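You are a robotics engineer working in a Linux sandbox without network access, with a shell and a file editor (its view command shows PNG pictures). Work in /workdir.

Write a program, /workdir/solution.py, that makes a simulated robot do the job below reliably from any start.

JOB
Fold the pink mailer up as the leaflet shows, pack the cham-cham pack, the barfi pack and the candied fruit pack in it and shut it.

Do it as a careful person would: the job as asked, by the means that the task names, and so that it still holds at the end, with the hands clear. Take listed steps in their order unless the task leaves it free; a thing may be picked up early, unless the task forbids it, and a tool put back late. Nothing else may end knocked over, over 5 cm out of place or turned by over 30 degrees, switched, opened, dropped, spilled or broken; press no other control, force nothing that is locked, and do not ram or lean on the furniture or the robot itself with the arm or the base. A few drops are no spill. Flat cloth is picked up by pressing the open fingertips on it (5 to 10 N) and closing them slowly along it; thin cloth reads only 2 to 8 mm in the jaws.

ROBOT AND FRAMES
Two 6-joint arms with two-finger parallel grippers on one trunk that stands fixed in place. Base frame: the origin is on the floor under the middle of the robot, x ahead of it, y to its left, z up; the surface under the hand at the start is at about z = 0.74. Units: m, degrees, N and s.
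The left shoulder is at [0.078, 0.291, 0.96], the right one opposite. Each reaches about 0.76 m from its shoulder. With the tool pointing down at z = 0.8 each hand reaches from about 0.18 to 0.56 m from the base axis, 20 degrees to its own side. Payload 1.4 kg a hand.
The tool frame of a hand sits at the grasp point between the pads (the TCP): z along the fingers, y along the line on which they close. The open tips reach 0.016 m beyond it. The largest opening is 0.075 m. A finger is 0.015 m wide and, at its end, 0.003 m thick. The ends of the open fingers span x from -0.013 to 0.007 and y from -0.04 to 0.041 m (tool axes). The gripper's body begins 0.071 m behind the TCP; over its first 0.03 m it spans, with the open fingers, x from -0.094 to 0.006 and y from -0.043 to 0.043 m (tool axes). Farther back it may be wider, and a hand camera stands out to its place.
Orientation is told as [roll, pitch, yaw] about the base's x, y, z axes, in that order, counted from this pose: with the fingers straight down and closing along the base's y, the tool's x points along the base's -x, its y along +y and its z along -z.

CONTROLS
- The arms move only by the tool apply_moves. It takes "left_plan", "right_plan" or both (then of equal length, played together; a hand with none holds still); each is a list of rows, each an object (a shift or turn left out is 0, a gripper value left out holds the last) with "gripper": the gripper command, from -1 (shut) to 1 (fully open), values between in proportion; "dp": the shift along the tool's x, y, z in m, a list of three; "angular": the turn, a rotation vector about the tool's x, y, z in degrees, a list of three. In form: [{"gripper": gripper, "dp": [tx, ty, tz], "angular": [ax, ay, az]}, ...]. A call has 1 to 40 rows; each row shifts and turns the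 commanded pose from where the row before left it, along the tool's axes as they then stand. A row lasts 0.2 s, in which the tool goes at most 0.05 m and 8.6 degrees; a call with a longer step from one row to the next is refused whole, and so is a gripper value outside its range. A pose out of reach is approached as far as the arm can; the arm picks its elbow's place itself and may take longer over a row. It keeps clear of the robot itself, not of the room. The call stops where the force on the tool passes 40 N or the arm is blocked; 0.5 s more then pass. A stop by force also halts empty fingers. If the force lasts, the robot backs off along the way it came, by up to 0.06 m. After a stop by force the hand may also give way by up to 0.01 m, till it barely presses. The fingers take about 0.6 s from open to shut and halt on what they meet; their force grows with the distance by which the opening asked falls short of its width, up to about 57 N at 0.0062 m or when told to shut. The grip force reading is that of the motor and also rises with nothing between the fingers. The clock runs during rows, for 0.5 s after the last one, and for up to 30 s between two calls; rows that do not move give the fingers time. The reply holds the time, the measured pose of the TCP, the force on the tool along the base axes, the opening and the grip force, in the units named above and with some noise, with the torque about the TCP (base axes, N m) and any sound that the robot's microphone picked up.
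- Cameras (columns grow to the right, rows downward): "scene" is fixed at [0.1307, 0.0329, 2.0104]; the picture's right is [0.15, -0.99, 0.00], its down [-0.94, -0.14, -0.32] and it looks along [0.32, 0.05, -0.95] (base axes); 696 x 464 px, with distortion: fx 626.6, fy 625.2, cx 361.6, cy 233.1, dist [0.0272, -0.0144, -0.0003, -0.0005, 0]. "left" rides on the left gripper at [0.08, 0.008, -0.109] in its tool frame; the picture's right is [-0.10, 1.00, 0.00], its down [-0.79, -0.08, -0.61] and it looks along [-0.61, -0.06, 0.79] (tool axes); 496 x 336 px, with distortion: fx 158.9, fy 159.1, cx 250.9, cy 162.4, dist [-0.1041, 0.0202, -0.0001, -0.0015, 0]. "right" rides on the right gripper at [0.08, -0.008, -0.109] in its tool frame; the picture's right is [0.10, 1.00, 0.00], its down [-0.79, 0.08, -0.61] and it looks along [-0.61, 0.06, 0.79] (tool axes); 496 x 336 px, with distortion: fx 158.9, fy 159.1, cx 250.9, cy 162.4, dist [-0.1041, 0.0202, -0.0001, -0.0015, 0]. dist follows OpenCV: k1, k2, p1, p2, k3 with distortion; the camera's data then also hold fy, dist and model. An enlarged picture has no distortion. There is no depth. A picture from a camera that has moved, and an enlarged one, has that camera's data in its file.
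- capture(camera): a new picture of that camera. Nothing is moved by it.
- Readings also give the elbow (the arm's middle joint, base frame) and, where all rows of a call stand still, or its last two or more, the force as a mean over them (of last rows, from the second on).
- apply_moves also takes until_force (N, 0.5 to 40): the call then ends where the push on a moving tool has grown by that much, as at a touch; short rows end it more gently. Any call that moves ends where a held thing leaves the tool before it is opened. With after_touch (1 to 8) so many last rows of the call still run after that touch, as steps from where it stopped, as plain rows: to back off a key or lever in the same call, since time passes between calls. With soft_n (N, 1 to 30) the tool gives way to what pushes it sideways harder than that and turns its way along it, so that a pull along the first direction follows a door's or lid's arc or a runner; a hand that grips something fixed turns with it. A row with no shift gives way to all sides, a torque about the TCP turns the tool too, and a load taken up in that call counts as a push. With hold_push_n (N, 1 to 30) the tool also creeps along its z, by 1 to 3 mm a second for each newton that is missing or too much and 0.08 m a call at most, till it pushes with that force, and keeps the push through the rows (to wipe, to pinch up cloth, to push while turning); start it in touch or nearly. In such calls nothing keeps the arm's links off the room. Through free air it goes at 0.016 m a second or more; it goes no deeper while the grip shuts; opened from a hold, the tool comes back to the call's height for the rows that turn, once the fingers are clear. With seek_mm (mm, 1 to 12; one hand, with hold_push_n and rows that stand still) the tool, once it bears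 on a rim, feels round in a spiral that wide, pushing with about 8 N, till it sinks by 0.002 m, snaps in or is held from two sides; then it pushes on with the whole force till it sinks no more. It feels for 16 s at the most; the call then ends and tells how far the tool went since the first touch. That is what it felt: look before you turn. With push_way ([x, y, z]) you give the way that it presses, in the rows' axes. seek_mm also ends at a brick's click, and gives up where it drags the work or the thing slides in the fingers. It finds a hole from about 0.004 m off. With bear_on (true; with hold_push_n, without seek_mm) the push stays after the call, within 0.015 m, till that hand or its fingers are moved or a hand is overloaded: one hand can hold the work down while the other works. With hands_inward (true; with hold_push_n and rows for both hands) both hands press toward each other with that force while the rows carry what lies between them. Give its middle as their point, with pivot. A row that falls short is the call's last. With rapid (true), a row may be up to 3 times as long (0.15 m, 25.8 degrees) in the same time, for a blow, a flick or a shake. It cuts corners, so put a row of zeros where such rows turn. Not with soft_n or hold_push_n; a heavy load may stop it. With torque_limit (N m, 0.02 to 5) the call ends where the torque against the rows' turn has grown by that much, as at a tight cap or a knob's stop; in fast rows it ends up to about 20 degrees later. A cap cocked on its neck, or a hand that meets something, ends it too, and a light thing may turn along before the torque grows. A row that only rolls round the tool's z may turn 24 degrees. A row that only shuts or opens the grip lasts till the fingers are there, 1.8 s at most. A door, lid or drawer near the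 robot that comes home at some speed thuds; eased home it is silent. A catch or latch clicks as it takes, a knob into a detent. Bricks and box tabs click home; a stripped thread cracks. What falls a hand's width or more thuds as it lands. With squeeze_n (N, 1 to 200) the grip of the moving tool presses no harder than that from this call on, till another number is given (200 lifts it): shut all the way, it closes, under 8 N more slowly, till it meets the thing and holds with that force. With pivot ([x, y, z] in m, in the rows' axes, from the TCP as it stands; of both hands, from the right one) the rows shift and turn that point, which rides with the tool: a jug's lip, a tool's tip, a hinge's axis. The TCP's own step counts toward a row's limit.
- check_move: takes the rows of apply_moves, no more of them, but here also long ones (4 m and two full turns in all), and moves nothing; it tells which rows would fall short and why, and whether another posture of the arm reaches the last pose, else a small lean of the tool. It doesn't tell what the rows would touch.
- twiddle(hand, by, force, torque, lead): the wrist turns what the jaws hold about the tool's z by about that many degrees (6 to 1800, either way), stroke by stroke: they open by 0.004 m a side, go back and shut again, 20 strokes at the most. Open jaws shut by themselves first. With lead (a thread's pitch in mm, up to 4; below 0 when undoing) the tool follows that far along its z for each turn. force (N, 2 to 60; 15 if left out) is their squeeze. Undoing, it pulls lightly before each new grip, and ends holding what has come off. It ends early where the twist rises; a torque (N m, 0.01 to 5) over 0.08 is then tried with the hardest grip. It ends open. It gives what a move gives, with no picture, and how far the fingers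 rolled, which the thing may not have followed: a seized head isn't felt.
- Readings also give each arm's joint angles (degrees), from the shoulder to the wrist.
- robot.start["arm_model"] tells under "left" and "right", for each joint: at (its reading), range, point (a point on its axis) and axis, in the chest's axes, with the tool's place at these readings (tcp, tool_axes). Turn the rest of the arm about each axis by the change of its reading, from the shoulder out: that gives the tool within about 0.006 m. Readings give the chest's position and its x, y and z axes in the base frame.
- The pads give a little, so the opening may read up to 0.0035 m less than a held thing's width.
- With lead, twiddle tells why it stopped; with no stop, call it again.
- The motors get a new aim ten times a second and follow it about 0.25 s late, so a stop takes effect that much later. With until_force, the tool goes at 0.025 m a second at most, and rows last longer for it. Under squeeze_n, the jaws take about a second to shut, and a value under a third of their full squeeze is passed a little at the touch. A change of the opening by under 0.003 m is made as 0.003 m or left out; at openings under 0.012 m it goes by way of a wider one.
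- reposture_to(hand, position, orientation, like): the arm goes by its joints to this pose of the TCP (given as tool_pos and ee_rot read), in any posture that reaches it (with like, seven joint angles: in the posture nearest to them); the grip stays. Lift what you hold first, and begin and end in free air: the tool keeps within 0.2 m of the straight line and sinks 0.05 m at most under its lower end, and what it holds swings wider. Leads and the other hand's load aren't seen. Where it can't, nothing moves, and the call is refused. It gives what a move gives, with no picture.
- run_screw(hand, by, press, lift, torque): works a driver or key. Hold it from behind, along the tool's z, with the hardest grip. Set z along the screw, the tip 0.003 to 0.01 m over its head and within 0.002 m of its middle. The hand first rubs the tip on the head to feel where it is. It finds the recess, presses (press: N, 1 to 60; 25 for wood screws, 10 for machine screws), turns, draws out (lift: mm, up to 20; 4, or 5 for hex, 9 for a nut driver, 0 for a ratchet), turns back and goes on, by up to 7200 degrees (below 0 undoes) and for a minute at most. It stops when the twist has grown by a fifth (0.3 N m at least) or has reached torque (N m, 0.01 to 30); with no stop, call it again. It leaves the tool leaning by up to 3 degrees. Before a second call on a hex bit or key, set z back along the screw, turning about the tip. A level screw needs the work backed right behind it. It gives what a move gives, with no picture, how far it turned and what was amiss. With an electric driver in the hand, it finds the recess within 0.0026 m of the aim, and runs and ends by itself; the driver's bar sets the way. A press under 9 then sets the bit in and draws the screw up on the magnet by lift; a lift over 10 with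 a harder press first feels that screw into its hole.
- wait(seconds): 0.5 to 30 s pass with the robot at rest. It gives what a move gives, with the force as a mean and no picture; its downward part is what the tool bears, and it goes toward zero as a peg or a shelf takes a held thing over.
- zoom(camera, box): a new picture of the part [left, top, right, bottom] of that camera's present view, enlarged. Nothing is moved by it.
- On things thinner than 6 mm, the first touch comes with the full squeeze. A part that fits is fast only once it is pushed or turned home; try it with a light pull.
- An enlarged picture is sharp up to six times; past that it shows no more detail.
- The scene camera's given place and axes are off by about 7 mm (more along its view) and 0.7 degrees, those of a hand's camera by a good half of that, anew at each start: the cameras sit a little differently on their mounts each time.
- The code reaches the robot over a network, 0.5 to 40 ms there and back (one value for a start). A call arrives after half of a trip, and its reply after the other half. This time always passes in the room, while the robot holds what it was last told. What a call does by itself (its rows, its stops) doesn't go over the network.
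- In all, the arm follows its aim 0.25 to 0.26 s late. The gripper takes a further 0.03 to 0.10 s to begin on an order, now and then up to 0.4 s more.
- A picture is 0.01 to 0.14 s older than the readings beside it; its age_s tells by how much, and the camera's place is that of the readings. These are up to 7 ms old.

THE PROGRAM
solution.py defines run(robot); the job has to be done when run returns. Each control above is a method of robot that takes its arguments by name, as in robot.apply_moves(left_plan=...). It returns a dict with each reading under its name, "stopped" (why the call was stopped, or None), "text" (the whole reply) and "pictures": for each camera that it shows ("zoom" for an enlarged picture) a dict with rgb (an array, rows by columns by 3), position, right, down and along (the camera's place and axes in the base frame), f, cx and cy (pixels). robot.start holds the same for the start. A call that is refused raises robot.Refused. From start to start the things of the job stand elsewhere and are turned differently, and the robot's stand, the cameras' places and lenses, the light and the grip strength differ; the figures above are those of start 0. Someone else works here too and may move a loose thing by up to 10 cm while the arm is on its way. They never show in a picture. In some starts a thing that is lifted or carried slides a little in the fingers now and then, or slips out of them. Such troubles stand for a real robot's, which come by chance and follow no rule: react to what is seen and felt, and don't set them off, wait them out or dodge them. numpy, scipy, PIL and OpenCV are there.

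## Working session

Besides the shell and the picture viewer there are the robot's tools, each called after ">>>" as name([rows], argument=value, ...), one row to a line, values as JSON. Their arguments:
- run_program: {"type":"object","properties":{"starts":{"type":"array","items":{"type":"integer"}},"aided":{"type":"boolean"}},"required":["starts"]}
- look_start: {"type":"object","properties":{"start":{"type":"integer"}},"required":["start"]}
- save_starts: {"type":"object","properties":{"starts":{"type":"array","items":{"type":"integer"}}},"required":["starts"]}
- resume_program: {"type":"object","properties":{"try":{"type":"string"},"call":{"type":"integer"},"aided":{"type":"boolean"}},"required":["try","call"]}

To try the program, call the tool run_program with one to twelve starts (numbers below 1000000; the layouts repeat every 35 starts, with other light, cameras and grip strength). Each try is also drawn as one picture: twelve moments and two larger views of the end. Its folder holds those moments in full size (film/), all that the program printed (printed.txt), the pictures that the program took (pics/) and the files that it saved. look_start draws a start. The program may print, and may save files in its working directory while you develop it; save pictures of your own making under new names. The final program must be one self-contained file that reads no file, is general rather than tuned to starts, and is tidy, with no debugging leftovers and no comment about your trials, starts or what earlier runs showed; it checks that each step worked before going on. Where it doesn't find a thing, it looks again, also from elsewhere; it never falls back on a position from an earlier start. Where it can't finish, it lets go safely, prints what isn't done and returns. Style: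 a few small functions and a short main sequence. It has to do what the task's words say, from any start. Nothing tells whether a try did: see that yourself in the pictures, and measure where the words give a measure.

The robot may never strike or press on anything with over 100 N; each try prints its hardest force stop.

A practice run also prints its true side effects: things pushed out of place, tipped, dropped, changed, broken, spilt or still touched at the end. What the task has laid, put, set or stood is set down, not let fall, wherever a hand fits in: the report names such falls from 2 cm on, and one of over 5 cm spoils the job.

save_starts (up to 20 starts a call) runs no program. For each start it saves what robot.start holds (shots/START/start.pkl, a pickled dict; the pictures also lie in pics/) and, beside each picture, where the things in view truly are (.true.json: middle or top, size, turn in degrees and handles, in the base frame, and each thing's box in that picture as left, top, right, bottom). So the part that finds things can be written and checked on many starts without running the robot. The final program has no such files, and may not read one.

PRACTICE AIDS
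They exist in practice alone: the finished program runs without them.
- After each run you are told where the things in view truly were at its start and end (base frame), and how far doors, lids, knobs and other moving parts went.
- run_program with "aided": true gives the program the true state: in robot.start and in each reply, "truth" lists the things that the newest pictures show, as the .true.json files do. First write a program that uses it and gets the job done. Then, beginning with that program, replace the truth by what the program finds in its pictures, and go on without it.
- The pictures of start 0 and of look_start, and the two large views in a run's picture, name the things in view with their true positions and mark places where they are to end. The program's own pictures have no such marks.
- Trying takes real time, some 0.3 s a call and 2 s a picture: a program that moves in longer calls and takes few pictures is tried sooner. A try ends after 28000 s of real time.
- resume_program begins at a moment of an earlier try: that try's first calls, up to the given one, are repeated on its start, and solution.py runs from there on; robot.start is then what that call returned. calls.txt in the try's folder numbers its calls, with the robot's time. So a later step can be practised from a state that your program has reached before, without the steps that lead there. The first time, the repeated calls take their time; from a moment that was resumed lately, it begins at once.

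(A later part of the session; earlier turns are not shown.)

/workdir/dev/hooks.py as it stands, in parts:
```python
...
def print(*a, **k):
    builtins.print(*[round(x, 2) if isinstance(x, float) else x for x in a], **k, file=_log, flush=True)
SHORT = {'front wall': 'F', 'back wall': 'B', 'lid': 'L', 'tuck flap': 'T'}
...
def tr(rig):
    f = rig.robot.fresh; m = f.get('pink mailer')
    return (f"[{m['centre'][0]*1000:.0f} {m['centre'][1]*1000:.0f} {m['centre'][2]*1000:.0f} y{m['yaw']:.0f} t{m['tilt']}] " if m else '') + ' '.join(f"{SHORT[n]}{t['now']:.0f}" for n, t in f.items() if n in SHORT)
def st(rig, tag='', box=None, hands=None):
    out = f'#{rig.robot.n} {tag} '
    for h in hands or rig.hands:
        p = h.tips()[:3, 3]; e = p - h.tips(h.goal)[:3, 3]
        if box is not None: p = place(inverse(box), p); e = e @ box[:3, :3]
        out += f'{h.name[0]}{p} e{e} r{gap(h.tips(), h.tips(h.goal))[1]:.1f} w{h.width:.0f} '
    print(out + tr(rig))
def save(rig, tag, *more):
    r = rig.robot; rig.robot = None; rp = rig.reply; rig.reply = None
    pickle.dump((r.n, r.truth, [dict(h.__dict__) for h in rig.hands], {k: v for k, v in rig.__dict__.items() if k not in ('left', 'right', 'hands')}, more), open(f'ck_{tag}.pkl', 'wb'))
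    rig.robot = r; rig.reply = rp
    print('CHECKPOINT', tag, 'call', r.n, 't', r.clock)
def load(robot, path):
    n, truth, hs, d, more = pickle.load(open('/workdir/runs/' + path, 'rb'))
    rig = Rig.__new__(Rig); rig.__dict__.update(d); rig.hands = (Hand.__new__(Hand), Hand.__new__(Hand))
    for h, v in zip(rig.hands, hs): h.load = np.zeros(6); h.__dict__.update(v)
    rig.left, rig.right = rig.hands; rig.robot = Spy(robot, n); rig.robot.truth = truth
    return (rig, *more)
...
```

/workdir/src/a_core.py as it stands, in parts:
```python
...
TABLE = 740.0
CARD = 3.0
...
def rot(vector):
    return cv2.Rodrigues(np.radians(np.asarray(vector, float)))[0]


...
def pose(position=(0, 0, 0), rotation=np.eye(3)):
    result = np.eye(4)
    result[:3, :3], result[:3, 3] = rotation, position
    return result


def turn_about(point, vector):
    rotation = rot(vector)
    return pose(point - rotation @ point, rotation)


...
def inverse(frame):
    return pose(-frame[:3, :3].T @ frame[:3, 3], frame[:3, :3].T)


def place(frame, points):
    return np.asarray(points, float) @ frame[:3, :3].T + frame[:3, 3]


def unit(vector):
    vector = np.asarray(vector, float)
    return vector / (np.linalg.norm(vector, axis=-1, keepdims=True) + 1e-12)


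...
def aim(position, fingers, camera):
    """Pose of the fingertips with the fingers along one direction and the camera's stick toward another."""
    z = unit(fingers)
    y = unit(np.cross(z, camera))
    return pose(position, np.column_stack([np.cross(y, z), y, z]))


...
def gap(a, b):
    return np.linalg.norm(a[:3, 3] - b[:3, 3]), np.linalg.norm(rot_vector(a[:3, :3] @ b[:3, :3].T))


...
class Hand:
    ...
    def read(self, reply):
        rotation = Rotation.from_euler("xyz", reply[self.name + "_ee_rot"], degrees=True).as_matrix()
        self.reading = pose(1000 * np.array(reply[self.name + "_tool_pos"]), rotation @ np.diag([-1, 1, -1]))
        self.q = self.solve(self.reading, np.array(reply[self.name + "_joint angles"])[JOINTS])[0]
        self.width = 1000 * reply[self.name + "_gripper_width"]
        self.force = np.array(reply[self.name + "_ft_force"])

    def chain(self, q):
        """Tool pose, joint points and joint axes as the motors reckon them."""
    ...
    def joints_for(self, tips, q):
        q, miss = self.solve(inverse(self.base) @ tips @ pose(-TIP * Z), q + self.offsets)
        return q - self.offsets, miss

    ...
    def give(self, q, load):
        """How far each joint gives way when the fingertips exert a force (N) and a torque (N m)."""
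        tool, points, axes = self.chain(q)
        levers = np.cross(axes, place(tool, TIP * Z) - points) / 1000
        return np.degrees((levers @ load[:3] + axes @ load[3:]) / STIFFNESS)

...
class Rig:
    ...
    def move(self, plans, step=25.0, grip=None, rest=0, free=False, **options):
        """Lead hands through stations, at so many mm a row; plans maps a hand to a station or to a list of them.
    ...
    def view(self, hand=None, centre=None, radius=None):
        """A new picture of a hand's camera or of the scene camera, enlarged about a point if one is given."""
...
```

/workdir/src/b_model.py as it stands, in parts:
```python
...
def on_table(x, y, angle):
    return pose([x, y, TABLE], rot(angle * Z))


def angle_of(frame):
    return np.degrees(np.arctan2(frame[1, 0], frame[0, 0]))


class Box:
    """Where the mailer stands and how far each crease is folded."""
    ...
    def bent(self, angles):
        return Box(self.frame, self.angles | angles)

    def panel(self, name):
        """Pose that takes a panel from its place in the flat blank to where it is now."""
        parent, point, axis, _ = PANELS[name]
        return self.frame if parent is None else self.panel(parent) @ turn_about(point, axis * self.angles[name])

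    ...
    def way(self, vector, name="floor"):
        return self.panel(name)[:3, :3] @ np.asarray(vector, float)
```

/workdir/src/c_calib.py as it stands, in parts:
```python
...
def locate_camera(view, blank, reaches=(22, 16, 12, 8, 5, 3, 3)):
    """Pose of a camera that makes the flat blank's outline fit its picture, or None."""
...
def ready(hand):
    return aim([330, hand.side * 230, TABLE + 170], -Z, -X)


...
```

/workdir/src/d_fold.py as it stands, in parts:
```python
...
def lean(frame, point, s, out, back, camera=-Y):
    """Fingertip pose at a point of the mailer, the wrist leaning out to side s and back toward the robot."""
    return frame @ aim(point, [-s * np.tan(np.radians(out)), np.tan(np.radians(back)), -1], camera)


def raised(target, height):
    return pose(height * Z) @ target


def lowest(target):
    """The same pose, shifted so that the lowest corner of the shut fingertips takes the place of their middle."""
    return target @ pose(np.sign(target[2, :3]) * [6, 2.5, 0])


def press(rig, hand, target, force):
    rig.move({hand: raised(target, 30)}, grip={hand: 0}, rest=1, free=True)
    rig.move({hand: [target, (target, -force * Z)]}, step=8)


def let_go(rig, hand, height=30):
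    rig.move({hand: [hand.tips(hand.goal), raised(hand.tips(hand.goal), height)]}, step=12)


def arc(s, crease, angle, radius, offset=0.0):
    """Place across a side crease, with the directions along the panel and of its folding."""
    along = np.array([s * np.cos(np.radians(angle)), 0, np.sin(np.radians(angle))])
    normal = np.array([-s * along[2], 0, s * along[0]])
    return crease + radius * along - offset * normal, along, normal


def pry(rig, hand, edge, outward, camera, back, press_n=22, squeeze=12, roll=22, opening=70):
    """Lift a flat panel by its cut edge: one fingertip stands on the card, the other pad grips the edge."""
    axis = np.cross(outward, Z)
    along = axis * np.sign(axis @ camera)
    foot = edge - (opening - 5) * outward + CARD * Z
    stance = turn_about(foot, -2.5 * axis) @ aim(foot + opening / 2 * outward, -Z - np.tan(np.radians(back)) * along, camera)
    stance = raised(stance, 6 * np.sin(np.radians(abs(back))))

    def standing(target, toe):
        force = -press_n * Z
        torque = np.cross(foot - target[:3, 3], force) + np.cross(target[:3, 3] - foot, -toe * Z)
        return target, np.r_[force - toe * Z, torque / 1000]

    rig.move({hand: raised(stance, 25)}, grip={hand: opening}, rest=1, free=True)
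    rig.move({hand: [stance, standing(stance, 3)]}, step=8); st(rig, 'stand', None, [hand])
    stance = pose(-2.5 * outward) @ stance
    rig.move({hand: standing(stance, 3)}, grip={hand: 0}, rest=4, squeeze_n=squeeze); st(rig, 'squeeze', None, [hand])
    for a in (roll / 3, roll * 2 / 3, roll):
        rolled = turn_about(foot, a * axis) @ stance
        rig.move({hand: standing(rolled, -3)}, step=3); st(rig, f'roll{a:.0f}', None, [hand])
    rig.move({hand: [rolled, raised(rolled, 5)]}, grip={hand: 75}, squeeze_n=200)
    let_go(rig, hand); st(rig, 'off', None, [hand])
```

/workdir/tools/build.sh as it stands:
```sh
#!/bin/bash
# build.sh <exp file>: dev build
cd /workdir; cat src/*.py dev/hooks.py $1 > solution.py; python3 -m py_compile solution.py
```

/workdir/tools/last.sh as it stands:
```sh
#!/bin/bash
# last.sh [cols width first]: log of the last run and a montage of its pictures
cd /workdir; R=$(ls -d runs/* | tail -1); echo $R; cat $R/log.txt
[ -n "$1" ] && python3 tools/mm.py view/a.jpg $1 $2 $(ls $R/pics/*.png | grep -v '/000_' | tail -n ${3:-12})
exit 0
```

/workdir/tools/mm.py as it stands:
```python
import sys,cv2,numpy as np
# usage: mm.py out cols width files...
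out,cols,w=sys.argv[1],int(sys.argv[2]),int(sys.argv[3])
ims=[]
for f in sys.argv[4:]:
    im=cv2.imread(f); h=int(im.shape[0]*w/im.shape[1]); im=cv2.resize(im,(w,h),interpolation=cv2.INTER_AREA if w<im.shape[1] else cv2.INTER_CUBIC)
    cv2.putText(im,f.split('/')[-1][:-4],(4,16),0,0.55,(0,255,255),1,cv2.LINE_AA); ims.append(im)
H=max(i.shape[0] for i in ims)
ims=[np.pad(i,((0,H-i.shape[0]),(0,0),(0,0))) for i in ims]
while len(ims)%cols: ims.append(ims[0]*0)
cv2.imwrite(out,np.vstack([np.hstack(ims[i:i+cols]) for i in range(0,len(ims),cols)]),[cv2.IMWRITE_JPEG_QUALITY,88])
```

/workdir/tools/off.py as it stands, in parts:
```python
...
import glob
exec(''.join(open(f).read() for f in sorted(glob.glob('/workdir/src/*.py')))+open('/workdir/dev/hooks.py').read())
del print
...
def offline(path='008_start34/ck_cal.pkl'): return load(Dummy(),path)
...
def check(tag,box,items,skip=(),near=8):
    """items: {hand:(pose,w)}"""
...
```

```bash
cd /workdir
cat > /tmp/t.py <<'E'
exec(open('/workdir/tools/off.py').read())
rig,B=offline(); L,R=rig.hands
def off(h,T,F):
    q,m=h.joints_for(T,h.goal); g=h.give(q,np.r_[F,0,0,0]); print(m<1,q.round(),g,np.round(gap(h.chain(q)[0],h.chain(q+g)[0])))
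off(R,lean(B,[96,170,5],1,0,32),-25*Z);off(R,lean(B,[96,170,5],1,0,32),-19*Z)
off(L,lean(B,[-35,158,5],-1,20,25),-16*Z)
off(L,lean(B,[-35,158,5],-1,20,25),B[:3,:3]@[6,0,-16])
off(R,lean(B,[178,0,3],1,0,0),-25*Z);off(R,lean(B,[178,0,3],1,-22,0),-19*Z)
off(R,lean(B,[126,170,3],1,8,18),B[:3,:3]@[-10,0,4])
off(R,lean(B,[45,-75,3],1,0,0,X),-28*Z);off(R,lean(B,[45,-75,3],1,0,-22,X),-22*Z)
E
python3 /tmp/t.py; sed -n 28,36p runs/025_start34/calls.txt | cut -c1-200
```

```text
True [ 22.  53.  83.  15. 105.  22.] [ 0.   9.2  5.5 12.9 -3.9  0.2] [166.  28.]
True [ 22.  53.  83.  15. 105.  22.] [ 0.   7.   4.1  9.8 -3.   0.1] [128.  21.]
True [26. 68. 54. 28. 80. 23.] [ 0.   6.6  3.8  8.2  3.8 -1.3] [122.  19.]
True [26. 68. 54. 28. 80. 23.] [ 2.3  6.3  3.3  5.6 -1.7  0.1] [109.  16.]
True [ 16.  41. 103.  35.  90.  20.] [ 0.   5.9  2.8 -5.4  2.  -0. ] [49.  4.]
True [ 25.  51.  88.  53. 109.  30.] [ 0.   4.4  1.7 -9.4 -4.   1.8] [47.  6.]
True [14. 58. 70. 32. 89. 19.] [  3.5  -2.   -1.7  -6.4 -10.    2.6] [84. 15.]
True [ 48.  44.  97.  38.  90. -39.] [ 0.   7.1  3.5 -4.7 -4.5  0.1] [66.  7.]
True [ 40.  58.  74.  63.  74. -48.] [  0.    5.6   2.1 -11.6   2.2  -2. ] [59.  5.]
28 30.1 s apply_moves
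29 30.1 s zoom
30 34.7 s apply_moves
31 38.5 s apply_moves
32 42.4 s apply_moves
33 45.0 s apply_moves
34 47.7 s apply_moves
35 49.8 s apply_moves
36 52.1 s apply_moves
```

View /workdir/view/m0.jpg

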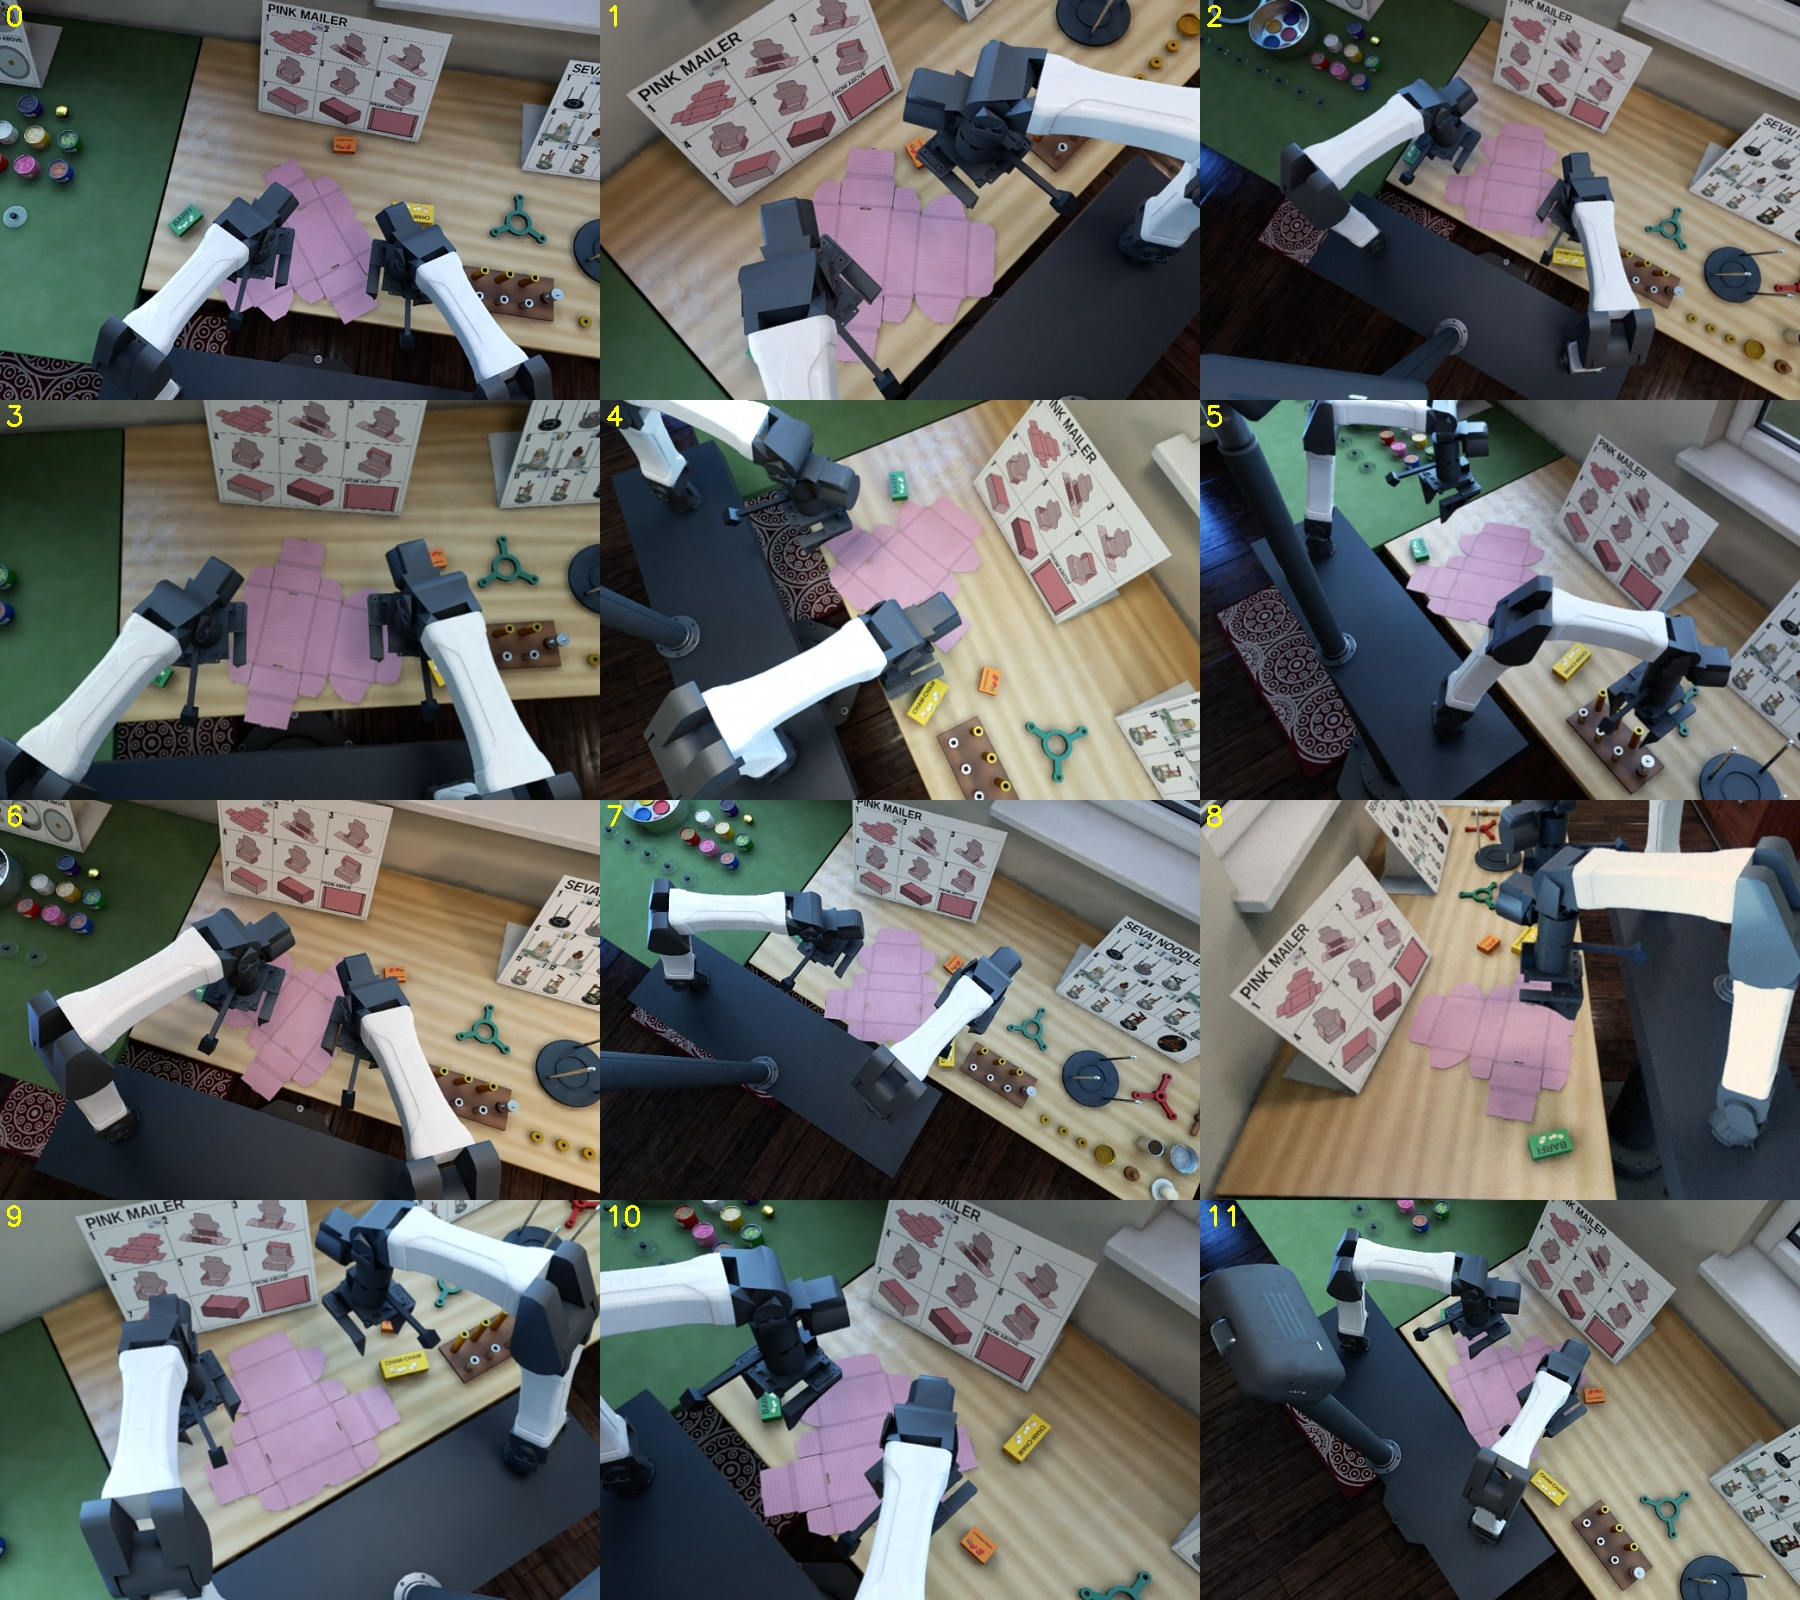

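```bash
cd /workdir; python3 - <<'E'
s=open('src/d_fold.py').read()
s=s[:s.index('def pry(')]
s+='''def pry(rig, hand, edge, outward, camera, back=0, press_n=20, roll=30):
    """Lift a flat panel by its cut edge: one fingertip stands on the card, the other pad grips the edge."""
    axis = np.cross(outward, Z)
    along = axis * np.sign(axis @ camera)
    foot = edge - 67 * outward + CARD * Z
    stance = turn_about(foot, -3.5 * axis) @ aim(foot + 37.5 * outward, -Z - np.tan(np.radians(back)) * along, camera)
    stance = raised(stance, 6 * np.sin(np.radians(abs(back))))

    def standing(target, toe):
        force = -press_n * Z
        torque = np.cross(foot - target[:3, 3], force) + np.cross(target[:3, 3] - foot, -toe * Z)
        return target, np.r_[force - toe * Z, torque / 1000]

    rig.move({hand: raised(stance, 25)}, grip={hand: 75}, rest=1, free=True)
    rig.move({hand: [stance, standing(stance, 4)]}, step=8); st(rig, 'stand', None, [hand])
    stance = pose(-4 * outward) @ stance
    rig.move({hand: standing(stance, 4)}, grip={hand: 0}, rest=4, squeeze_n=12); st(rig, 'squeeze', None, [hand])
    rolled = [pose(-a * a / 200 * outward) @ turn_about(foot, a * axis) @ stance for a in np.linspace(3, roll, 7)]
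    rig.move({hand: [standing(target, -3) for target in rolled]}, step=5); st(rig, 'rolled', None, [hand])
    rig.move({hand: [rolled[-1], raised(rolled[-1], 4)]}, grip={hand: 75}, squeeze_n=200)
    rig.move({hand: raised(turn_about(foot, -roll * axis) @ rolled[-1], 60)}); st(rig, 'off', None, [hand])
'''
open('src/d_fold.py','w').write(s)
E
cat >> dev/hooks.py <<'E'
def true_frame(rig, B0=None):
    m = rig.robot.truth['pink mailer']
    return on_table(m['centre'][0]*1000, m['centre'][1]*1000, m['yaw'])
def refit(rig, B):
    seen = locate_camera(rig.view(None, place(B, [0, 60, 0]), 270), B)
    M = rig.scene @ inverse(seen) @ B
    ray = unit(M[:3, 3] - rig.scene[:3, 3])
    p = M[:3, 3] + ray * (TABLE - M[2, 3]) / ray[2]
    return on_table(p[0], p[1], angle_of(M))
E
python3 - <<'E'
s=open('/workdir/dev/hooks.py').read()
s=s.replace("for n, t in f.items() if n in SHORT)","for n, t in sorted(f.items()) if n in SHORT and abs(t['now']) > 0.6)")
open('/workdir/dev/hooks.py','w').write(s)
E
cat > dev/e18.py <<'E'
def exp(robot):
    rig,B=load(robot,'008_start34/ck_cal.pkl'); L,R=rig.hands
    G=on_table(340,0,-90)
    def at(F,h,u,v,z): return lowest(lean(F,[-h.side*u,v,z],-h.side,12,10))
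    rig.move({h:at(B,h,118,121,30) for h in rig.hands},grip={L:0,R:0},step=30,rest=1,free=True)
    rig.move({h:[at(B,h,118,121,0),(at(B,h,118,121,0),-2*Z),(at(B,h,104,116,0),-2*Z),(at(B,h,92,113,0),-2*Z)] for h in rig.hands},step=8); st(rig,'caged',B)
    rig.move({h:[(at(G,h,92,113,0),-2*Z)] for h in rig.hands},step=12,rest=2); st(rig,'slid',G)
    rig.move({h:[at(G,h,100,116,0),at(G,h,104,116,30),ready(h)] for h in rig.hands},step=20,free=True)
    B=refit(rig,G); print(B[:3,3],angle_of(B))
    W=lambda v: B[:3,:3]@v
    for s,h,o in((1,R,L),(-1,L,R)):
        pry(rig,h,place(B,[s*126.5,170,0]),W(s*X),W(-Y),12)
        rig.move({h:ready(h)})
    for s,h,o in((1,R,L),(-1,L,R)):
        cr=np.array([s*76.7,170,1.5])
        def f(p,out): return lowest(lean(B,[p[0],p[1],max(p[2],0.5)],s,out,10))
        H=lowest(lean(B,[-s*35,158,3],-s,18,10))
        rig.move({h:f([s*145,170,40],38),o:raised(H,70)},grip={L:0,R:0},step=30,free=True)
        press(rig,o,H,10); st(rig,'hold',B)
        rig.move({h:[f([s*138,170,10],38),(f([s*136,170,0],38),-1.5*Z),(f([s*119,170,0],38),-1.5*Z)]},step=8); st(rig,'under',B,[h])
        def at(a,r=38,T=2):
            p,d,n=arc(s,cr,a,r,2.5); return f(p,np.clip(70-a*0.6,15,38)),W(n*T)
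        rig.move({h:[at(20,42,3),at(30,42,3)]+[at(a) for a in range(45,161,15)]+[at(160)]},step=10); st(rig,'over',B)
        rig.robot.wait(seconds=8)
        rig.move({h:[at(a,T=0) for a in(150,130,110,90,80)]},step=14); st(rig,'back',B,[h])
        let_go(rig,h,40); let_go(rig,o,70); st(rig,'done',B)
    rig.move({h:ready(h) for h in rig.hands},free=True)
    rig.view(R); rig.view(None,place(B,[0,60,0]),270)
    save(rig,'wings',B)
E
tools/build.sh dev/e18.py
```

```text
(no output)
```

>>> resume_program(try="008_start34", call=29, aided=true)

```text
start 34: the program ran to its end; ended at 51 s after 8 calls; force stops 0; side effects: sweet box lid is still touched; sweet box right dust is still touched; picture: runs/026_start34/film.png
truly, at the start (base frame, m): pink mailer middle [0.412, -0.018, 0.741], turned -97.0 degrees; cham-cham pack middle [0.368, -0.308, 0.752], turned -166.0 degrees; pink mailer inside top [0.416, -0.018, 0.743], turned -97.0 degrees; barfi pack middle [0.47, 0.261, 0.75], turned 16.0 degrees; candied fruit pack middle [0.538, -0.327, 0.75], turned 36.0 degrees; pink mailer left front ear middle [0.347, 0.099, 0.741], turned to -0.0 degrees (shut 90.0, open 0.0); pink mailer front wall middle [0.333, -0.007, 0.741], turned to 0.0 degrees (shut 90.0, open 0.0); pink mailer left outer wall middle [0.427, 0.099, 0.741], turned to -0.0 degrees (shut 90.0, open 0.0); pink mailer left wall top middle [0.431, 0.131, 0.741], turned to -0.0 degrees (shut 90.0, open 0.0); pink mailer left inner wall middle [0.435, 0.162, 0.741], turned to -0.0 degrees (shut 90.0, open 0.0); pink mailer right front ear middle [0.321, -0.114, 0.741], turned to -0.0 degrees (shut 90.0, open 0.0); pink mailer left back ear middle [0.504, 0.079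, 0.741], turned to 0.0 degrees (shut 90.0, open 0.0); pink mailer right inner wall middle [0.39, -0.197, 0.741], turned to -0.0 degrees (shut 90.0, open 0.0); pink mailer right wall top middle [0.394, -0.166, 0.741], turned to -0.0 degrees (shut 90.0, open 0.0); pink mailer right outer wall middle [0.398, -0.134, 0.741], turned to -0.0 degrees (shut 90.0, open 0.0); pink mailer back wall middle [0.492, -0.028, 0.741], turned to -0.0 degrees (shut 90.0, open 0.0)
truly, at the end (base frame, m): pink mailer middle [0.355, -0.009, 0.742], turned -90.0 degrees; cham-cham pack middle [0.368, -0.308, 0.752], turned -166.0 degrees; pink mailer inside top [0.359, -0.009, 0.743], turned -90.0 degrees; barfi pack middle [0.47, 0.261, 0.75], turned 16.0 degrees; candied fruit pack middle [0.538, -0.327, 0.75], turned 36.0 degrees; pink mailer right lid wing middle [0.515, -0.107, 0.742], turned to 0.1 degrees (shut 90.0, open 0.0); pink mailer right back ear middle [0.434, -0.116, 0.742], turned to 0.1 degrees (shut 90.0, open 0.0); pink mailer lid middle [0.514, -0.009, 0.741], turned to 0.0 degrees (shut 90.0, open 0.0); pink mailer tuck flap middle [0.59, -0.009, 0.742], turned to 0.0 degrees (shut 90.0, open 0.0); pink mailer back wall middle [0.436, -0.009, 0.742], turned to -0.0 degrees (shut 90.0, open 0.0); pink mailer right outer wall middle [0.355, -0.126, 0.742], turned to 0.0 degrees (shut 90.0, open 0.0); pink mailer right wall top middle [0.355, -0.159, 0.742], turned to 0.0 degrees (shut 90.0, open 0.0); pink mailer right inner wall middle [0.355, -0.19, 0.742], turned to 0.0 degrees (shut 90.0, open 0.0); pink mailer left lid wing middle [0.515, 0.089, 0.742], turned to 0.2 degrees (shut 90.0, open 0.0); pink mailer left inner wall middle [0.355, 0.172, 0.742],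 turned to 0.0 degrees (shut 90.0, open 0.0); pink mailer left wall top middle [0.355, 0.141, 0.742], turned to 0.0 degrees (shut 90.0, open 0.0)
truly, parts that move: pink mailer left front ear turns from 90 (shut) to 0 (open) degrees: -0 at the start, -0 to -0 on the way, 0 at the end; pink mailer front wall turns from 90 (shut) to 0 (open) degrees: 0 at the start, 0 to 0 on the way, 0 at the end; pink mailer left outer wall turns from 90 (shut) to 0 (open) degrees: -0 at the start, -0 to -0 on the way, -0 at the end; pink mailer left wall top turns from 90 (shut) to 0 (open) degrees: -0 at the start, -0 to -0 on the way, 0 at the end; pink mailer left inner wall turns from 90 (shut) to 0 (open) degrees: -0 at the start, -0 to -0 on the way, 0 at the end; pink mailer right front ear turns from 90 (shut) to 0 (open) degrees: -0 at the start, -0 to -0 on the way, 0 at the end; pink mailer left back ear turns from 90 (shut) to 0 (open) degrees: 0 at the start, 0 to 0 on the way, 0 at the end; pink mailer right inner wall turns from 90 (shut) to 0 (open) degrees: -0 at the start, -0 to -0 on the way, 0 at the end
```

```bash
cd /workdir; tools/last.sh 2 1400 2
```

```text
runs/026_start34
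#31 caged l[-103.2  123.1    4.8] e[-13.5   4.2   3.3] r2.0 w0 r[107.1 123.1   3. ] e[17.3  4.2  1.4] r3.0 w0 [412 -19 742 y-97 t0] 
#32 slid l[-91.  123.    3.5] e[-1.3  4.1  2. ] r1.1 w0 r[ 91.9 126.8   5.3] e[2.1 7.9 3.8] r1.8 w0 [358 -8 742 y-89 t0] 
[348.1  -6.7 740. ] -89.85
#36 stand r[ 512.5 -106.6  738.1] e[-5.8 -3.4 -3.9] r2.2 w75 [355 -7 742 y-90 t0] 
#37 squeeze r[ 511.7 -102.8  738.2] e[-6.6 -3.6 -3.8] r2.2 w65 [355 -9 742 y-90 t0] 
Traceback (most recent call last):
  File "solution.py", line 648, in run
    try: exp(robot)
         ~~~^^^^^^^
  File "solution.py", line 676, in exp
    pry(rig,h,place(B,[s*126.5,170,0]),W(s*X),W(-Y),12)
    ~~~^^^^^^^^^^^^^^^^^^^^^^^^^^^^^^^^^^^^^^^^^^^^^^^^
  File "solution.py", line 594, in pry
    rig.move({hand: [standing(target, -3) for target in rolled]}, step=5); st(rig, 'rolled', None, [hand])
    ~~~~~~~~^^^^^^^^^^^^^^^^^^^^^^^^^^^^^^^^^^^^^^^^^^^^^^^^^^^^^^^^^^^^^
  File "solution.py", line 219, in move
    done = self.play(self.in_short_rows({h: h.commands(p + p[-1:] * rest) for h, p in paths.items()}), **options)
                                            ~~~~~~~~~~^^^^^^^^^^^^^^^^^^^
  File "solution.py", line 160, in commands
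    raise Failed(f"the {self.name} hand cannot reach {target[:3, 3].round()}")
<run_path>.Failed: the right hand cannot reach [518. -91. 759.]

real 21.74 cpu 0.71
```

```bash
cd /workdir; python3 - <<'E'
s=open('src/d_fold.py').read()
s=s.replace("back=0, press_n=20, roll=30","back=0, press_n=19, roll=24")
s=s.replace("@ stance for a in np.linspace(3, roll, 7)]","@ stance\n              @ pose(rotation=rot(back * a / roll * Y)) for a in np.linspace(3, roll, 7)]")
open('src/d_fold.py','w').write(s)
E
cat > /tmp/t.py <<'E'
exec(open('/workdir/tools/off.py').read())
rig,B=offline(); L,R=rig.hands
T=lean(on_table(340,0,-90),[0,0,0],1,0,12); print(T[:3,2],(T@pose(rotation=rot(12*Y)))[:3,2],(T@pose(rotation=rot(-12*Y)))[:3,2])
for x0 in (320,340,350):
  for back in (20,25,30):
    T=lean(on_table(x0,0,-90),[90,170,18],1,-24,back); q,m=R.joints_for(T,R.goal); g=R.give(q,np.r_[-16*Z,0,0,0]); print(x0,back,round(m),q.round(),np.round(gap(R.chain(q)[0],R.chain(q+g)[0])))
E
python3 /tmp/t.py
```

```text
[ 0.2  0.  -1. ] [ 0.  0. -1.] [ 0.4  0.  -0.9]
320 20 0 [ 35.  66.  53.  58. 120.  27.] [66.  8.]
320 25 0 [ 36.  61.  64.  48. 122.  26.] [70. 10.]
320 30 0 [ 37.  57.  73.  39. 125.  24.] [74. 11.]
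340 20 0 [ 34.  71.  42.  62. 120.  25.] [70.  9.]
340 25 0 [ 35.  65.  55.  51. 122.  24.] [74. 10.]
340 30 0 [ 36.  60.  66.  41. 124.  22.] [79. 12.]
350 20 0 [ 33.  75.  34.  66. 120.  25.] [72.  9.]
350 25 0 [ 34.  67.  50.  53. 122.  23.] [76. 10.]
350 30 0 [ 35.  62.  62.  43. 124.  22.] [81. 12.]
```

```bash
cd /workdir; sed -i 's/rot(back \* a \/ roll \* Y)/rot(-back * a \/ roll * Y)/' src/d_fold.py; tools/build.sh dev/e18.py
```

```text
(no output)
```

>>> resume_program(try="008_start34", call=29, aided=true)

```text
start 34: the program ran to its end; ended at 130 s after 40 calls; force stops 0; side effects: none; picture: runs/027_start34/film.png
truly, at the start (base frame, m): pink mailer middle [0.412, -0.018, 0.741], turned -97.0 degrees; cham-cham pack middle [0.368, -0.308, 0.752], turned -166.0 degrees; pink mailer inside top [0.416, -0.018, 0.743], turned -97.0 degrees; barfi pack middle [0.47, 0.261, 0.75], turned 16.0 degrees; candied fruit pack middle [0.538, -0.327, 0.75], turned 36.0 degrees; pink mailer left front ear middle [0.347, 0.099, 0.741], turned to -0.0 degrees (shut 90.0, open 0.0); pink mailer front wall middle [0.333, -0.007, 0.741], turned to 0.0 degrees (shut 90.0, open 0.0); pink mailer left outer wall middle [0.427, 0.099, 0.741], turned to -0.0 degrees (shut 90.0, open 0.0); pink mailer left wall top middle [0.431, 0.131, 0.741], turned to -0.0 degrees (shut 90.0, open 0.0); pink mailer left inner wall middle [0.435, 0.162, 0.741], turned to -0.0 degrees (shut 90.0, open 0.0); pink mailer right front ear middle [0.321, -0.114, 0.741], turned to -0.0 degrees (shut 90.0, open 0.0); pink mailer left back ear middle [0.504, 0.079, 0.741], turned to 0.0 degrees (shut 90.0, open 0.0); pink mailer right inner wall middle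 [0.39, -0.197, 0.741], turned to -0.0 degrees (shut 90.0, open 0.0); pink mailer right wall top middle [0.394, -0.166, 0.741], turned to -0.0 degrees (shut 90.0, open 0.0); pink mailer right outer wall middle [0.398, -0.134, 0.741], turned to -0.0 degrees (shut 90.0, open 0.0); pink mailer back wall middle [0.492, -0.028, 0.741], turned to -0.0 degrees (shut 90.0, open 0.0)
truly, at the end (base frame, m): pink mailer middle [0.354, -0.006, 0.742], turned -90.0 degrees; cham-cham pack middle [0.368, -0.308, 0.752], turned -166.0 degrees; pink mailer inside top [0.358, -0.006, 0.743], turned -90.0 degrees; barfi pack middle [0.47, 0.261, 0.75], turned 16.0 degrees; candied fruit pack middle [0.538, -0.327, 0.75], turned 36.0 degrees; pink mailer right inner wall middle [0.354, -0.188, 0.742], turned to 0.0 degrees (shut 90.0, open 0.0); pink mailer left inner wall middle [0.355, 0.175, 0.742], turned to 0.0 degrees (shut 90.0, open 0.0); pink mailer right wall top middle [0.354, -0.156, 0.742], turned to 0.0 degrees (shut 90.0, open 0.0); pink mailer left wall top middle [0.355, 0.144, 0.742], turned to 0.0 degrees (shut 90.0, open 0.0); pink mailer right outer wall middle [0.354, -0.124, 0.742], turned to -0.0 degrees (shut 90.0, open 0.0); pink mailer left outer wall middle [0.355, 0.111, 0.742], turned to 0.0 degrees (shut 90.0, open 0.0); pink mailer right front ear middle [0.275, -0.113, 0.742], turned to 0.0 degrees (shut 90.0, open 0.0); pink mailer left front ear middle [0.275, 0.101, 0.742], turned to 0.0 degrees (shut 90.0, open 0.0); pink mailer right back ear middle [0.433, -0.114, 0.742], turned to 0.1 degrees (shut 90.0, open 0.0); pink mailer left back ear middle [0.434, 0.101, 0.742], turned to 0.1 degrees (shut 90.0, open 0.0); steel leg sleeve middle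 [0.372, -0.427, 0.773], turned -90.0 degrees
truly, parts that move: pink mailer left front ear turns from 90 (shut) to 0 (open) degrees: -0 at the start, -0 to -0 on the way, 0 at the end; pink mailer front wall turns from 90 (shut) to 0 (open) degrees: 0 at the start, 0 to 0 on the way, 0 at the end; pink mailer left outer wall turns from 90 (shut) to 0 (open) degrees: -0 at the start, -0 to -0 on the way, 0 at the end; pink mailer left wall top turns from 90 (shut) to 0 (open) degrees: -0 at the start, -0 to -0 on the way, 0 at the end; pink mailer left inner wall turns from 90 (shut) to 0 (open) degrees: -0 at the start, -0 to -0 on the way, 0 at the end; pink mailer right front ear turns from 90 (shut) to 0 (open) degrees: -0 at the start, -0 to -0 on the way, 0 at the end; pink mailer left back ear turns from 90 (shut) to 0 (open) degrees: 0 at the start, 0 to 0.1 on the way, 0.1 at the end; pink mailer right inner wall turns from 90 (shut) to 0 (open) degrees: -0 at the start, -0 to -0 on the way, 0 at the end
```

```bash
cd /workdir; tools/last.sh 2 1400 2
```

```text
runs/027_start34
#31 caged l[-109.7  125.3    4.3] e[-20.    6.4   2.7] r2.8 w0 r[111.5 124.2   2.7] e[21.8  5.3  1.2] r3.6 w0 [412 -18 741 y-97 t0] 
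#32 slid l[-90.9 124.6   3.8] e[-1.2  5.7  2.3] r1.6 w0 r[ 92.  126.6   5.2] e[2.2 7.7 3.7] r1.8 w0 [358 -6 742 y-89 t0] 
[346.6  -5.5 740. ] -89.98
#36 stand r[ 511.4 -105.8  738.6] e[-5.2 -3.4 -3.4] r2.0 w75 [353 -5 742 y-90 t0] 
#37 squeeze r[ 510.6 -101.8  738.7] e[-6.  -3.4 -3.3] r2.1 w65 [353 -8 742 y-90 t0] 
#38 rolled r[512.4 -97.9 755.3] e[-4.2 -4.8 -0.3] r1.6 w56 [353 -8 742 y-90 t0] rw30
#40 off r[516.5 -95.  803.9] e[-0.1  0.8  0.8] r0.5 w75 [354 -6 742 y-89 t0] rw9
#43 stand l[511.5  95.2 737.9] e[-5.1  3.8 -4. ] r2.2 w75 [354 -6 742 y-89 t0] rw9
#44 squeeze l[511.2  92.  738.9] e[-5.3  4.6 -3. ] r2.0 w67 [354 -4 742 y-89 t0] rw9
#45 rolled l[512.   88.2 754.6] e[-4.6  6.1 -1. ] r1.8 w57 [354 -4 742 y-89 t0] lw32 rw9
#47 off l[517.5  84.5 805.4] e[ 0.9 -0.3  2.3] r0.4 w75 [354 -6 742 y-90 t0] lw10 rw9
#51 hold l[-34.  162.1   3.6] e[-1.  -1.8 -1.1] r0.5 w0 r[145.5 175.1  42.3] e[ 2.  -0.8  0.1] r0.1 w0 [354 -6 742 y-90 t0] lw10 rw9
#52 under r[134.  174.5   3.2] e[16.4 -1.5  0.6] r2.3 w0 [354 -6 742 y-90 t0] lw10 rw9
#53 over l[-34.4 162.    3.5] e[-1.5 -2.  -1.2] r0.5 w0 r[ 39.5 177.7  16. ] e[-0.2  1.8 -2.5] r0.2 w0 [354 -6 742 y-90 t0] lw10 rw166
#55 back r[ 83.6 175.8  41. ] e[-0.2 -0.1  0.7] r0.3 w0 [354 -6 742 y-90 t0] lw10 rw99
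#57 done l[-31.2 163.7  75.2] e[ 1.7 -0.2  0.5] r0.4 w0 r[ 83.4 176.9  79.4] e[-0.4  1.  -0.9] r0.4 w0 [354 -6 742 y-90 t0] lw10 rw99
#60 hold l[-146.7  178.1   43.2] e[-3.2  2.2  1. ] r0.3 w0 r[ 32.5 162.5   4.4] e[-0.5 -1.4 -0.3] r0.3 w0 [354 -6 742 y-90 t0] lw10 rw99
#61 under l[-122.2  177.5    3.7] e[-4.6  1.5  1. ] r1.3 w0 [354 -6 742 y-90 t0] lw10 rw99
#62 over l[-38.9 176.5  17.1] e[ 0.8  0.6 -1.3] r0.3 w0 r[ 32.2 162.2   4.2] e[-0.7 -1.8 -0.5] r0.3 w0 [354 -6 742 y-90 t0] lw163 rw99
#64 back l[-84.8 176.   41.8] e[-1.   0.1  1.5] r0.2 w0 [354 -6 742 y-90 t0] lw97 rw99
#66 done l[-84.5 176.9  81.2] e[-0.7  1.   0.9] r0.2 w0 r[ 32.1 164.5  73.6] e[-0.8  0.6 -1.1] r0.3 w0 [354 -6 742 y-90 t0] lw97 rw99
CHECKPOINT wings call 69 t 129.5
real 103.75 cpu 1.24
```

```bash
cd /workdir
cat > /tmp/t.py <<'E'
exec(open('/workdir/tools/off.py').read())
rig,B=offline('027_start34/ck_wings.pkl'); L,R=rig.hands
for x0 in(385,):
  b=Box(on_table(x0,0,-90),{('wing',1):90,('wing',-1):97}); F=b.frame
  for hp,out,back,cam in(([-55,-32,3],25,15,-X),([-55,-35,3],30,30,-Y),([-55,-32,3],35,20,-X-Y)):
   for al,lam in((0,0),(30,30),(90,30),(120,30),(150,30)):
    bb=b.bent({'back':al,'lid':lam-al}); G=lean(bb.panel('lid'),[76.7,158,12],1,0,22)
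    check(f'{out},{back} {al} {lam}',bb,{R:(G,3),L:(lean(F,hp,-1,out,back,cam),0)},skip=[('wing',1)])
E
python3 /tmp/t.py
```

```text
25,15 0 0: r[27, 60, 64, 36, 100, 21] l[41, 29, 129, -5, 81, -53] hands camera/carriage 61
25,15 30 30: r[34, 37, 109, -14, 116, 19] l[41, 29, 129, -5, 81, -53] hands camera/carriage 53
25,15 90 30: r[38, 26, 119, -11, 119, 22] l[41, 29, 129, -5, 81, -53] hands body/body 51
25,15 120 30: r[41, 23, 125, -14, 121, 24] l[41, 29, 129, -5, 81, -53] hands body/body 38
25,15 150 30: r[43, 24, 130, -19, 122, 26] l[41, 29, 129, -5, 81, -53] hands body/carriage 31
30,30 0 0: r[27, 60, 64, 36, 100, 21] l[32, 30, 140, -29, 82, 40] floor:finger7 hands camera/body 126
30,30 30 30: r[34, 37, 109, -14, 116, 19] l[32, 30, 140, -29, 82, 40] floor:finger7 hands camera/carriage 113
30,30 90 30: r[38, 26, 119, -11, 119, 22] l[32, 30, 140, -29, 82, 40] floor:finger7 hands camera/body 109
30,30 120 30: r[41, 23, 125, -14, 121, 24] l[32, 30, 140, -29, 82, 40] floor:finger7 hands body/body 104
30,30 150 30: r[43, 24, 130, -19, 122, 26] l[32, 30, 140, -29, 82, 40] floor:finger7 hands body/body 97
35,20 0 0: r[27, 60, 64, 36, 100, 21] l[32, 30, 133, -18, 71, -6] floor:finger8 hands camera/carriage 81
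35,20 30 30: r[34, 37, 109, -14, 116, 19] l[32, 30, 133, -18, 71, -6] floor:finger8 hands camera/carriage 82
35,20 90 30: r[38, 26, 119, -11, 119, 22] l[32, 30, 133, -18, 71, -6] floor:finger8 hands body/body 66
35,20 120 30: r[41, 23, 125, -14, 121, 24] l[32, 30, 133, -18, 71, -6] floor:finger8 (wing, -1):carriage0 hands body/carriage 58
35,20 150 30: r[43, 24, 130, -19, 122, 26] l[32, 30, 133, -18, 71, -6] floor:finger8 (wing, -1):carriage0 hands body/carriage 57
```

View /workdir/view/a.jpg

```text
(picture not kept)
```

```bash
cd /workdir; cat > dev/e19.py <<'E'
def exp(robot):
    rig,B=load(robot,'027_start34/ck_wings.pkl'); L,R=rig.hands
    def G(F,al,lam,z=9): return lean(Box(F,{'back':al,'lid':lam-al}).panel('lid'),[76,162,z],1,0,20)
    rig.move({R:G(B,0,0,75)@pose(3*Y)},grip={R:45},free=True)
    rig.move({R:G(B,0,0)},step=12,rest=1); rig.move({R:G(B,0,0)},grip={R:0},rest=3); st(rig,'grip',B,[R])
    B=on_table(390,0,-90)
    rig.move({R:[G(B,0,0)]},step=10,rest=1); st(rig,'slid',B,[R])
    W=lambda v: B[:3,:3]@v
    H=lowest(lean(B,[-55,-30,3],-1,28,28))
    press(rig,L,H,16); st(rig,'hold',B)
    def station(al,lam,Mb,Ml):
        T=G(B,al,lam); b=Box(B,{'back':al}); n=b.way(Z,'back'); d=b.way(Y,'back'); c=b.at([0,109.5,1.5],'back')
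        F=n*(Mb-Ml)/58
        tq=np.cross(c-T[:3,3],F)+Ml*W(X)
        return T,np.r_[F,(tq@W(X))*W(X)/1000]
    for al,lam,Mb,Ml in((15,20,300,200),(30,35,200,130),(45,30,150,-250),(60,30,150,-200),(80,30,150,-130),(100,30,150,-130),(120,30,150,-130),(135,30,150,-130),(150,30,150,-130)):
        rig.move({R:station(al,lam,Mb,Ml)},step=8); st(rig,f'{al} {lam}',B,[R])
    rig.view(None,place(B,[0,60,0]),270)
    rig.robot.wait(seconds=6); st(rig,'held',B)
    rig.move({R:[G(B,al,30) for al in (135,120,105,90)]},step=8); st(rig,'back',B)
    rig.move({R:G(B,90,30)},grip={R:45},rest=2); rig.move({R:G(B,90,30,75)}); st(rig,'off',B)
    let_go(rig,L,80); rig.move({h:ready(h) for h in rig.hands},free=True); st(rig,'off',B)
    rig.view(None,place(B,[0,60,0]),270)
    save(rig,'back',B)
E
tools/build.sh dev/e19.py
```

```text
(no output)
```

>>> resume_program(try="027_start34", call=69, aided=true)

```text
start 34: the program ran to its end; ended at 170 s after 23 calls; force stops 0; side effects: none; picture: runs/028_start34/film.png
truly, at the start (base frame, m): pink mailer middle [0.412, -0.018, 0.741], turned -97.0 degrees; cham-cham pack middle [0.368, -0.308, 0.752], turned -166.0 degrees; pink mailer inside top [0.416, -0.018, 0.743], turned -97.0 degrees; barfi pack middle [0.47, 0.261, 0.75], turned 16.0 degrees; candied fruit pack middle [0.538, -0.327, 0.75], turned 36.0 degrees; pink mailer left front ear middle [0.347, 0.099, 0.741], turned to -0.0 degrees (shut 90.0, open 0.0); pink mailer front wall middle [0.333, -0.007, 0.741], turned to 0.0 degrees (shut 90.0, open 0.0); pink mailer left outer wall middle [0.427, 0.099, 0.741], turned to -0.0 degrees (shut 90.0, open 0.0); pink mailer left wall top middle [0.431, 0.131, 0.741], turned to -0.0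 degrees (shut 90.0, open 0.0); pink mailer left inner wall middle [0.435, 0.162, 0.741], turned to -0.0 degrees (shut 90.0, open 0.0); pink mailer right front ear middle [0.321, -0.114, 0.741], turned to -0.0 degrees (shut 90.0, open 0.0); pink mailer left back ear middle [0.504, 0.079, 0.741], turned to 0.0 degrees (shut 90.0, open 0.0); pink mailer right inner wall middle [0.39, -0.197, 0.741], turned to -0.0 degrees (shut 90.0, open 0.0); pink mailer right wall top middle [0.394, -0.166, 0.741], turned to -0.0 degrees (shut 90.0, open 0.0); pink mailer right outer wall middle [0.398, -0.134, 0.741], turned to -0.0 degrees (shut 90.0, open 0.0); pink mailer back wall middle [0.492, -0.028, 0.741], turned to -0.0 degrees (shut 90.0, open 0.0)
truly, at the end (base frame, m): pink mailer middle [0.384, -0.001, 0.741], turned -97.0 degrees; cham-cham pack middle [0.368, -0.308, 0.752], turned -166.0 degrees; pink mailer inside top [0.388, -0.001, 0.743], turned -97.0 degrees; barfi pack middle [0.47, 0.261, 0.75], turned 16.0 degrees; candied fruit pack middle [0.538, -0.327, 0.75], turned 36.0 degrees; pink mailer right inner wall middle [0.363, -0.181, 0.742], turned to -0.2 degrees (shut 90.0, open 0.0); pink mailer left inner wall middle [0.405, 0.18, 0.742], turned to 0.0 degrees (shut 90.0, open 0.0); pink mailer right wall top middle [0.367, -0.149, 0.742], turned to -0.3 degrees (shut 90.0, open 0.0); pink mailer left wall top middle [0.401, 0.148, 0.742], turned to 0.0 degrees (shut 90.0, open 0.0); pink mailer left front ear middle [0.318, 0.115, 0.743], turned to 1.1 degrees (shut 90.0, open 0.0); pink mailer right outer wall middle [0.37, -0.117, 0.742], turned to 0.4 degrees (shut 90.0, open 0.0); pink mailer left outer wall middle [0.397, 0.116, 0.742], turned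 to 0.5 degrees (shut 90.0, open 0.0); pink mailer right front ear middle [0.293, -0.098, 0.742], turned to 0.1 degrees (shut 90.0, open 0.0); pink mailer right back ear middle [0.448, -0.116, 0.751], turned to 0.0 degrees (shut 90.0, open 0.0); pink mailer left back ear middle [0.473, 0.097, 0.751], turned to 0.2 degrees (shut 90.0, open 0.0); steel leg sleeve middle [0.372, -0.427, 0.773], turned -90.0 degrees
truly, parts that move: pink mailer left front ear turns from 90 (shut) to 0 (open) degrees: -0 at the start, -0 to 3.4 on the way, 1.1 at the end; pink mailer front wall turns from 90 (shut) to 0 (open) degrees: 0 at the start, 0 to 8.4 on the way, 1.2 at the end; pink mailer left outer wall turns from 90 (shut) to 0 (open) degrees: -0 at the start, -0 to 3.8 on the way, 0.5 at the end; pink mailer left wall top turns from 90 (shut) to 0 (open) degrees: -0 at the start, -0 to -0 on the way, 0 at the end; pink mailer left inner wall turns from 90 (shut) to 0 (open) degrees: -0 at the start, -0 to -0 on the way, 0 at the end; pink mailer right front ear turns from 90 (shut) to 0 (open) degrees: -0 at the start, -0 to 0.1 on the way, 0.1 at the end; pink mailer left back ear turns from 90 (shut) to 0 (open) degrees: 0 at the start, -0.4 to 0.2 on the way, 0.2 at the end; pink mailer right inner wall turns from 90 (shut) to 0 (open) degrees: -0 at the start, -0.2 to -0 on the way, -0.2 at the end
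```

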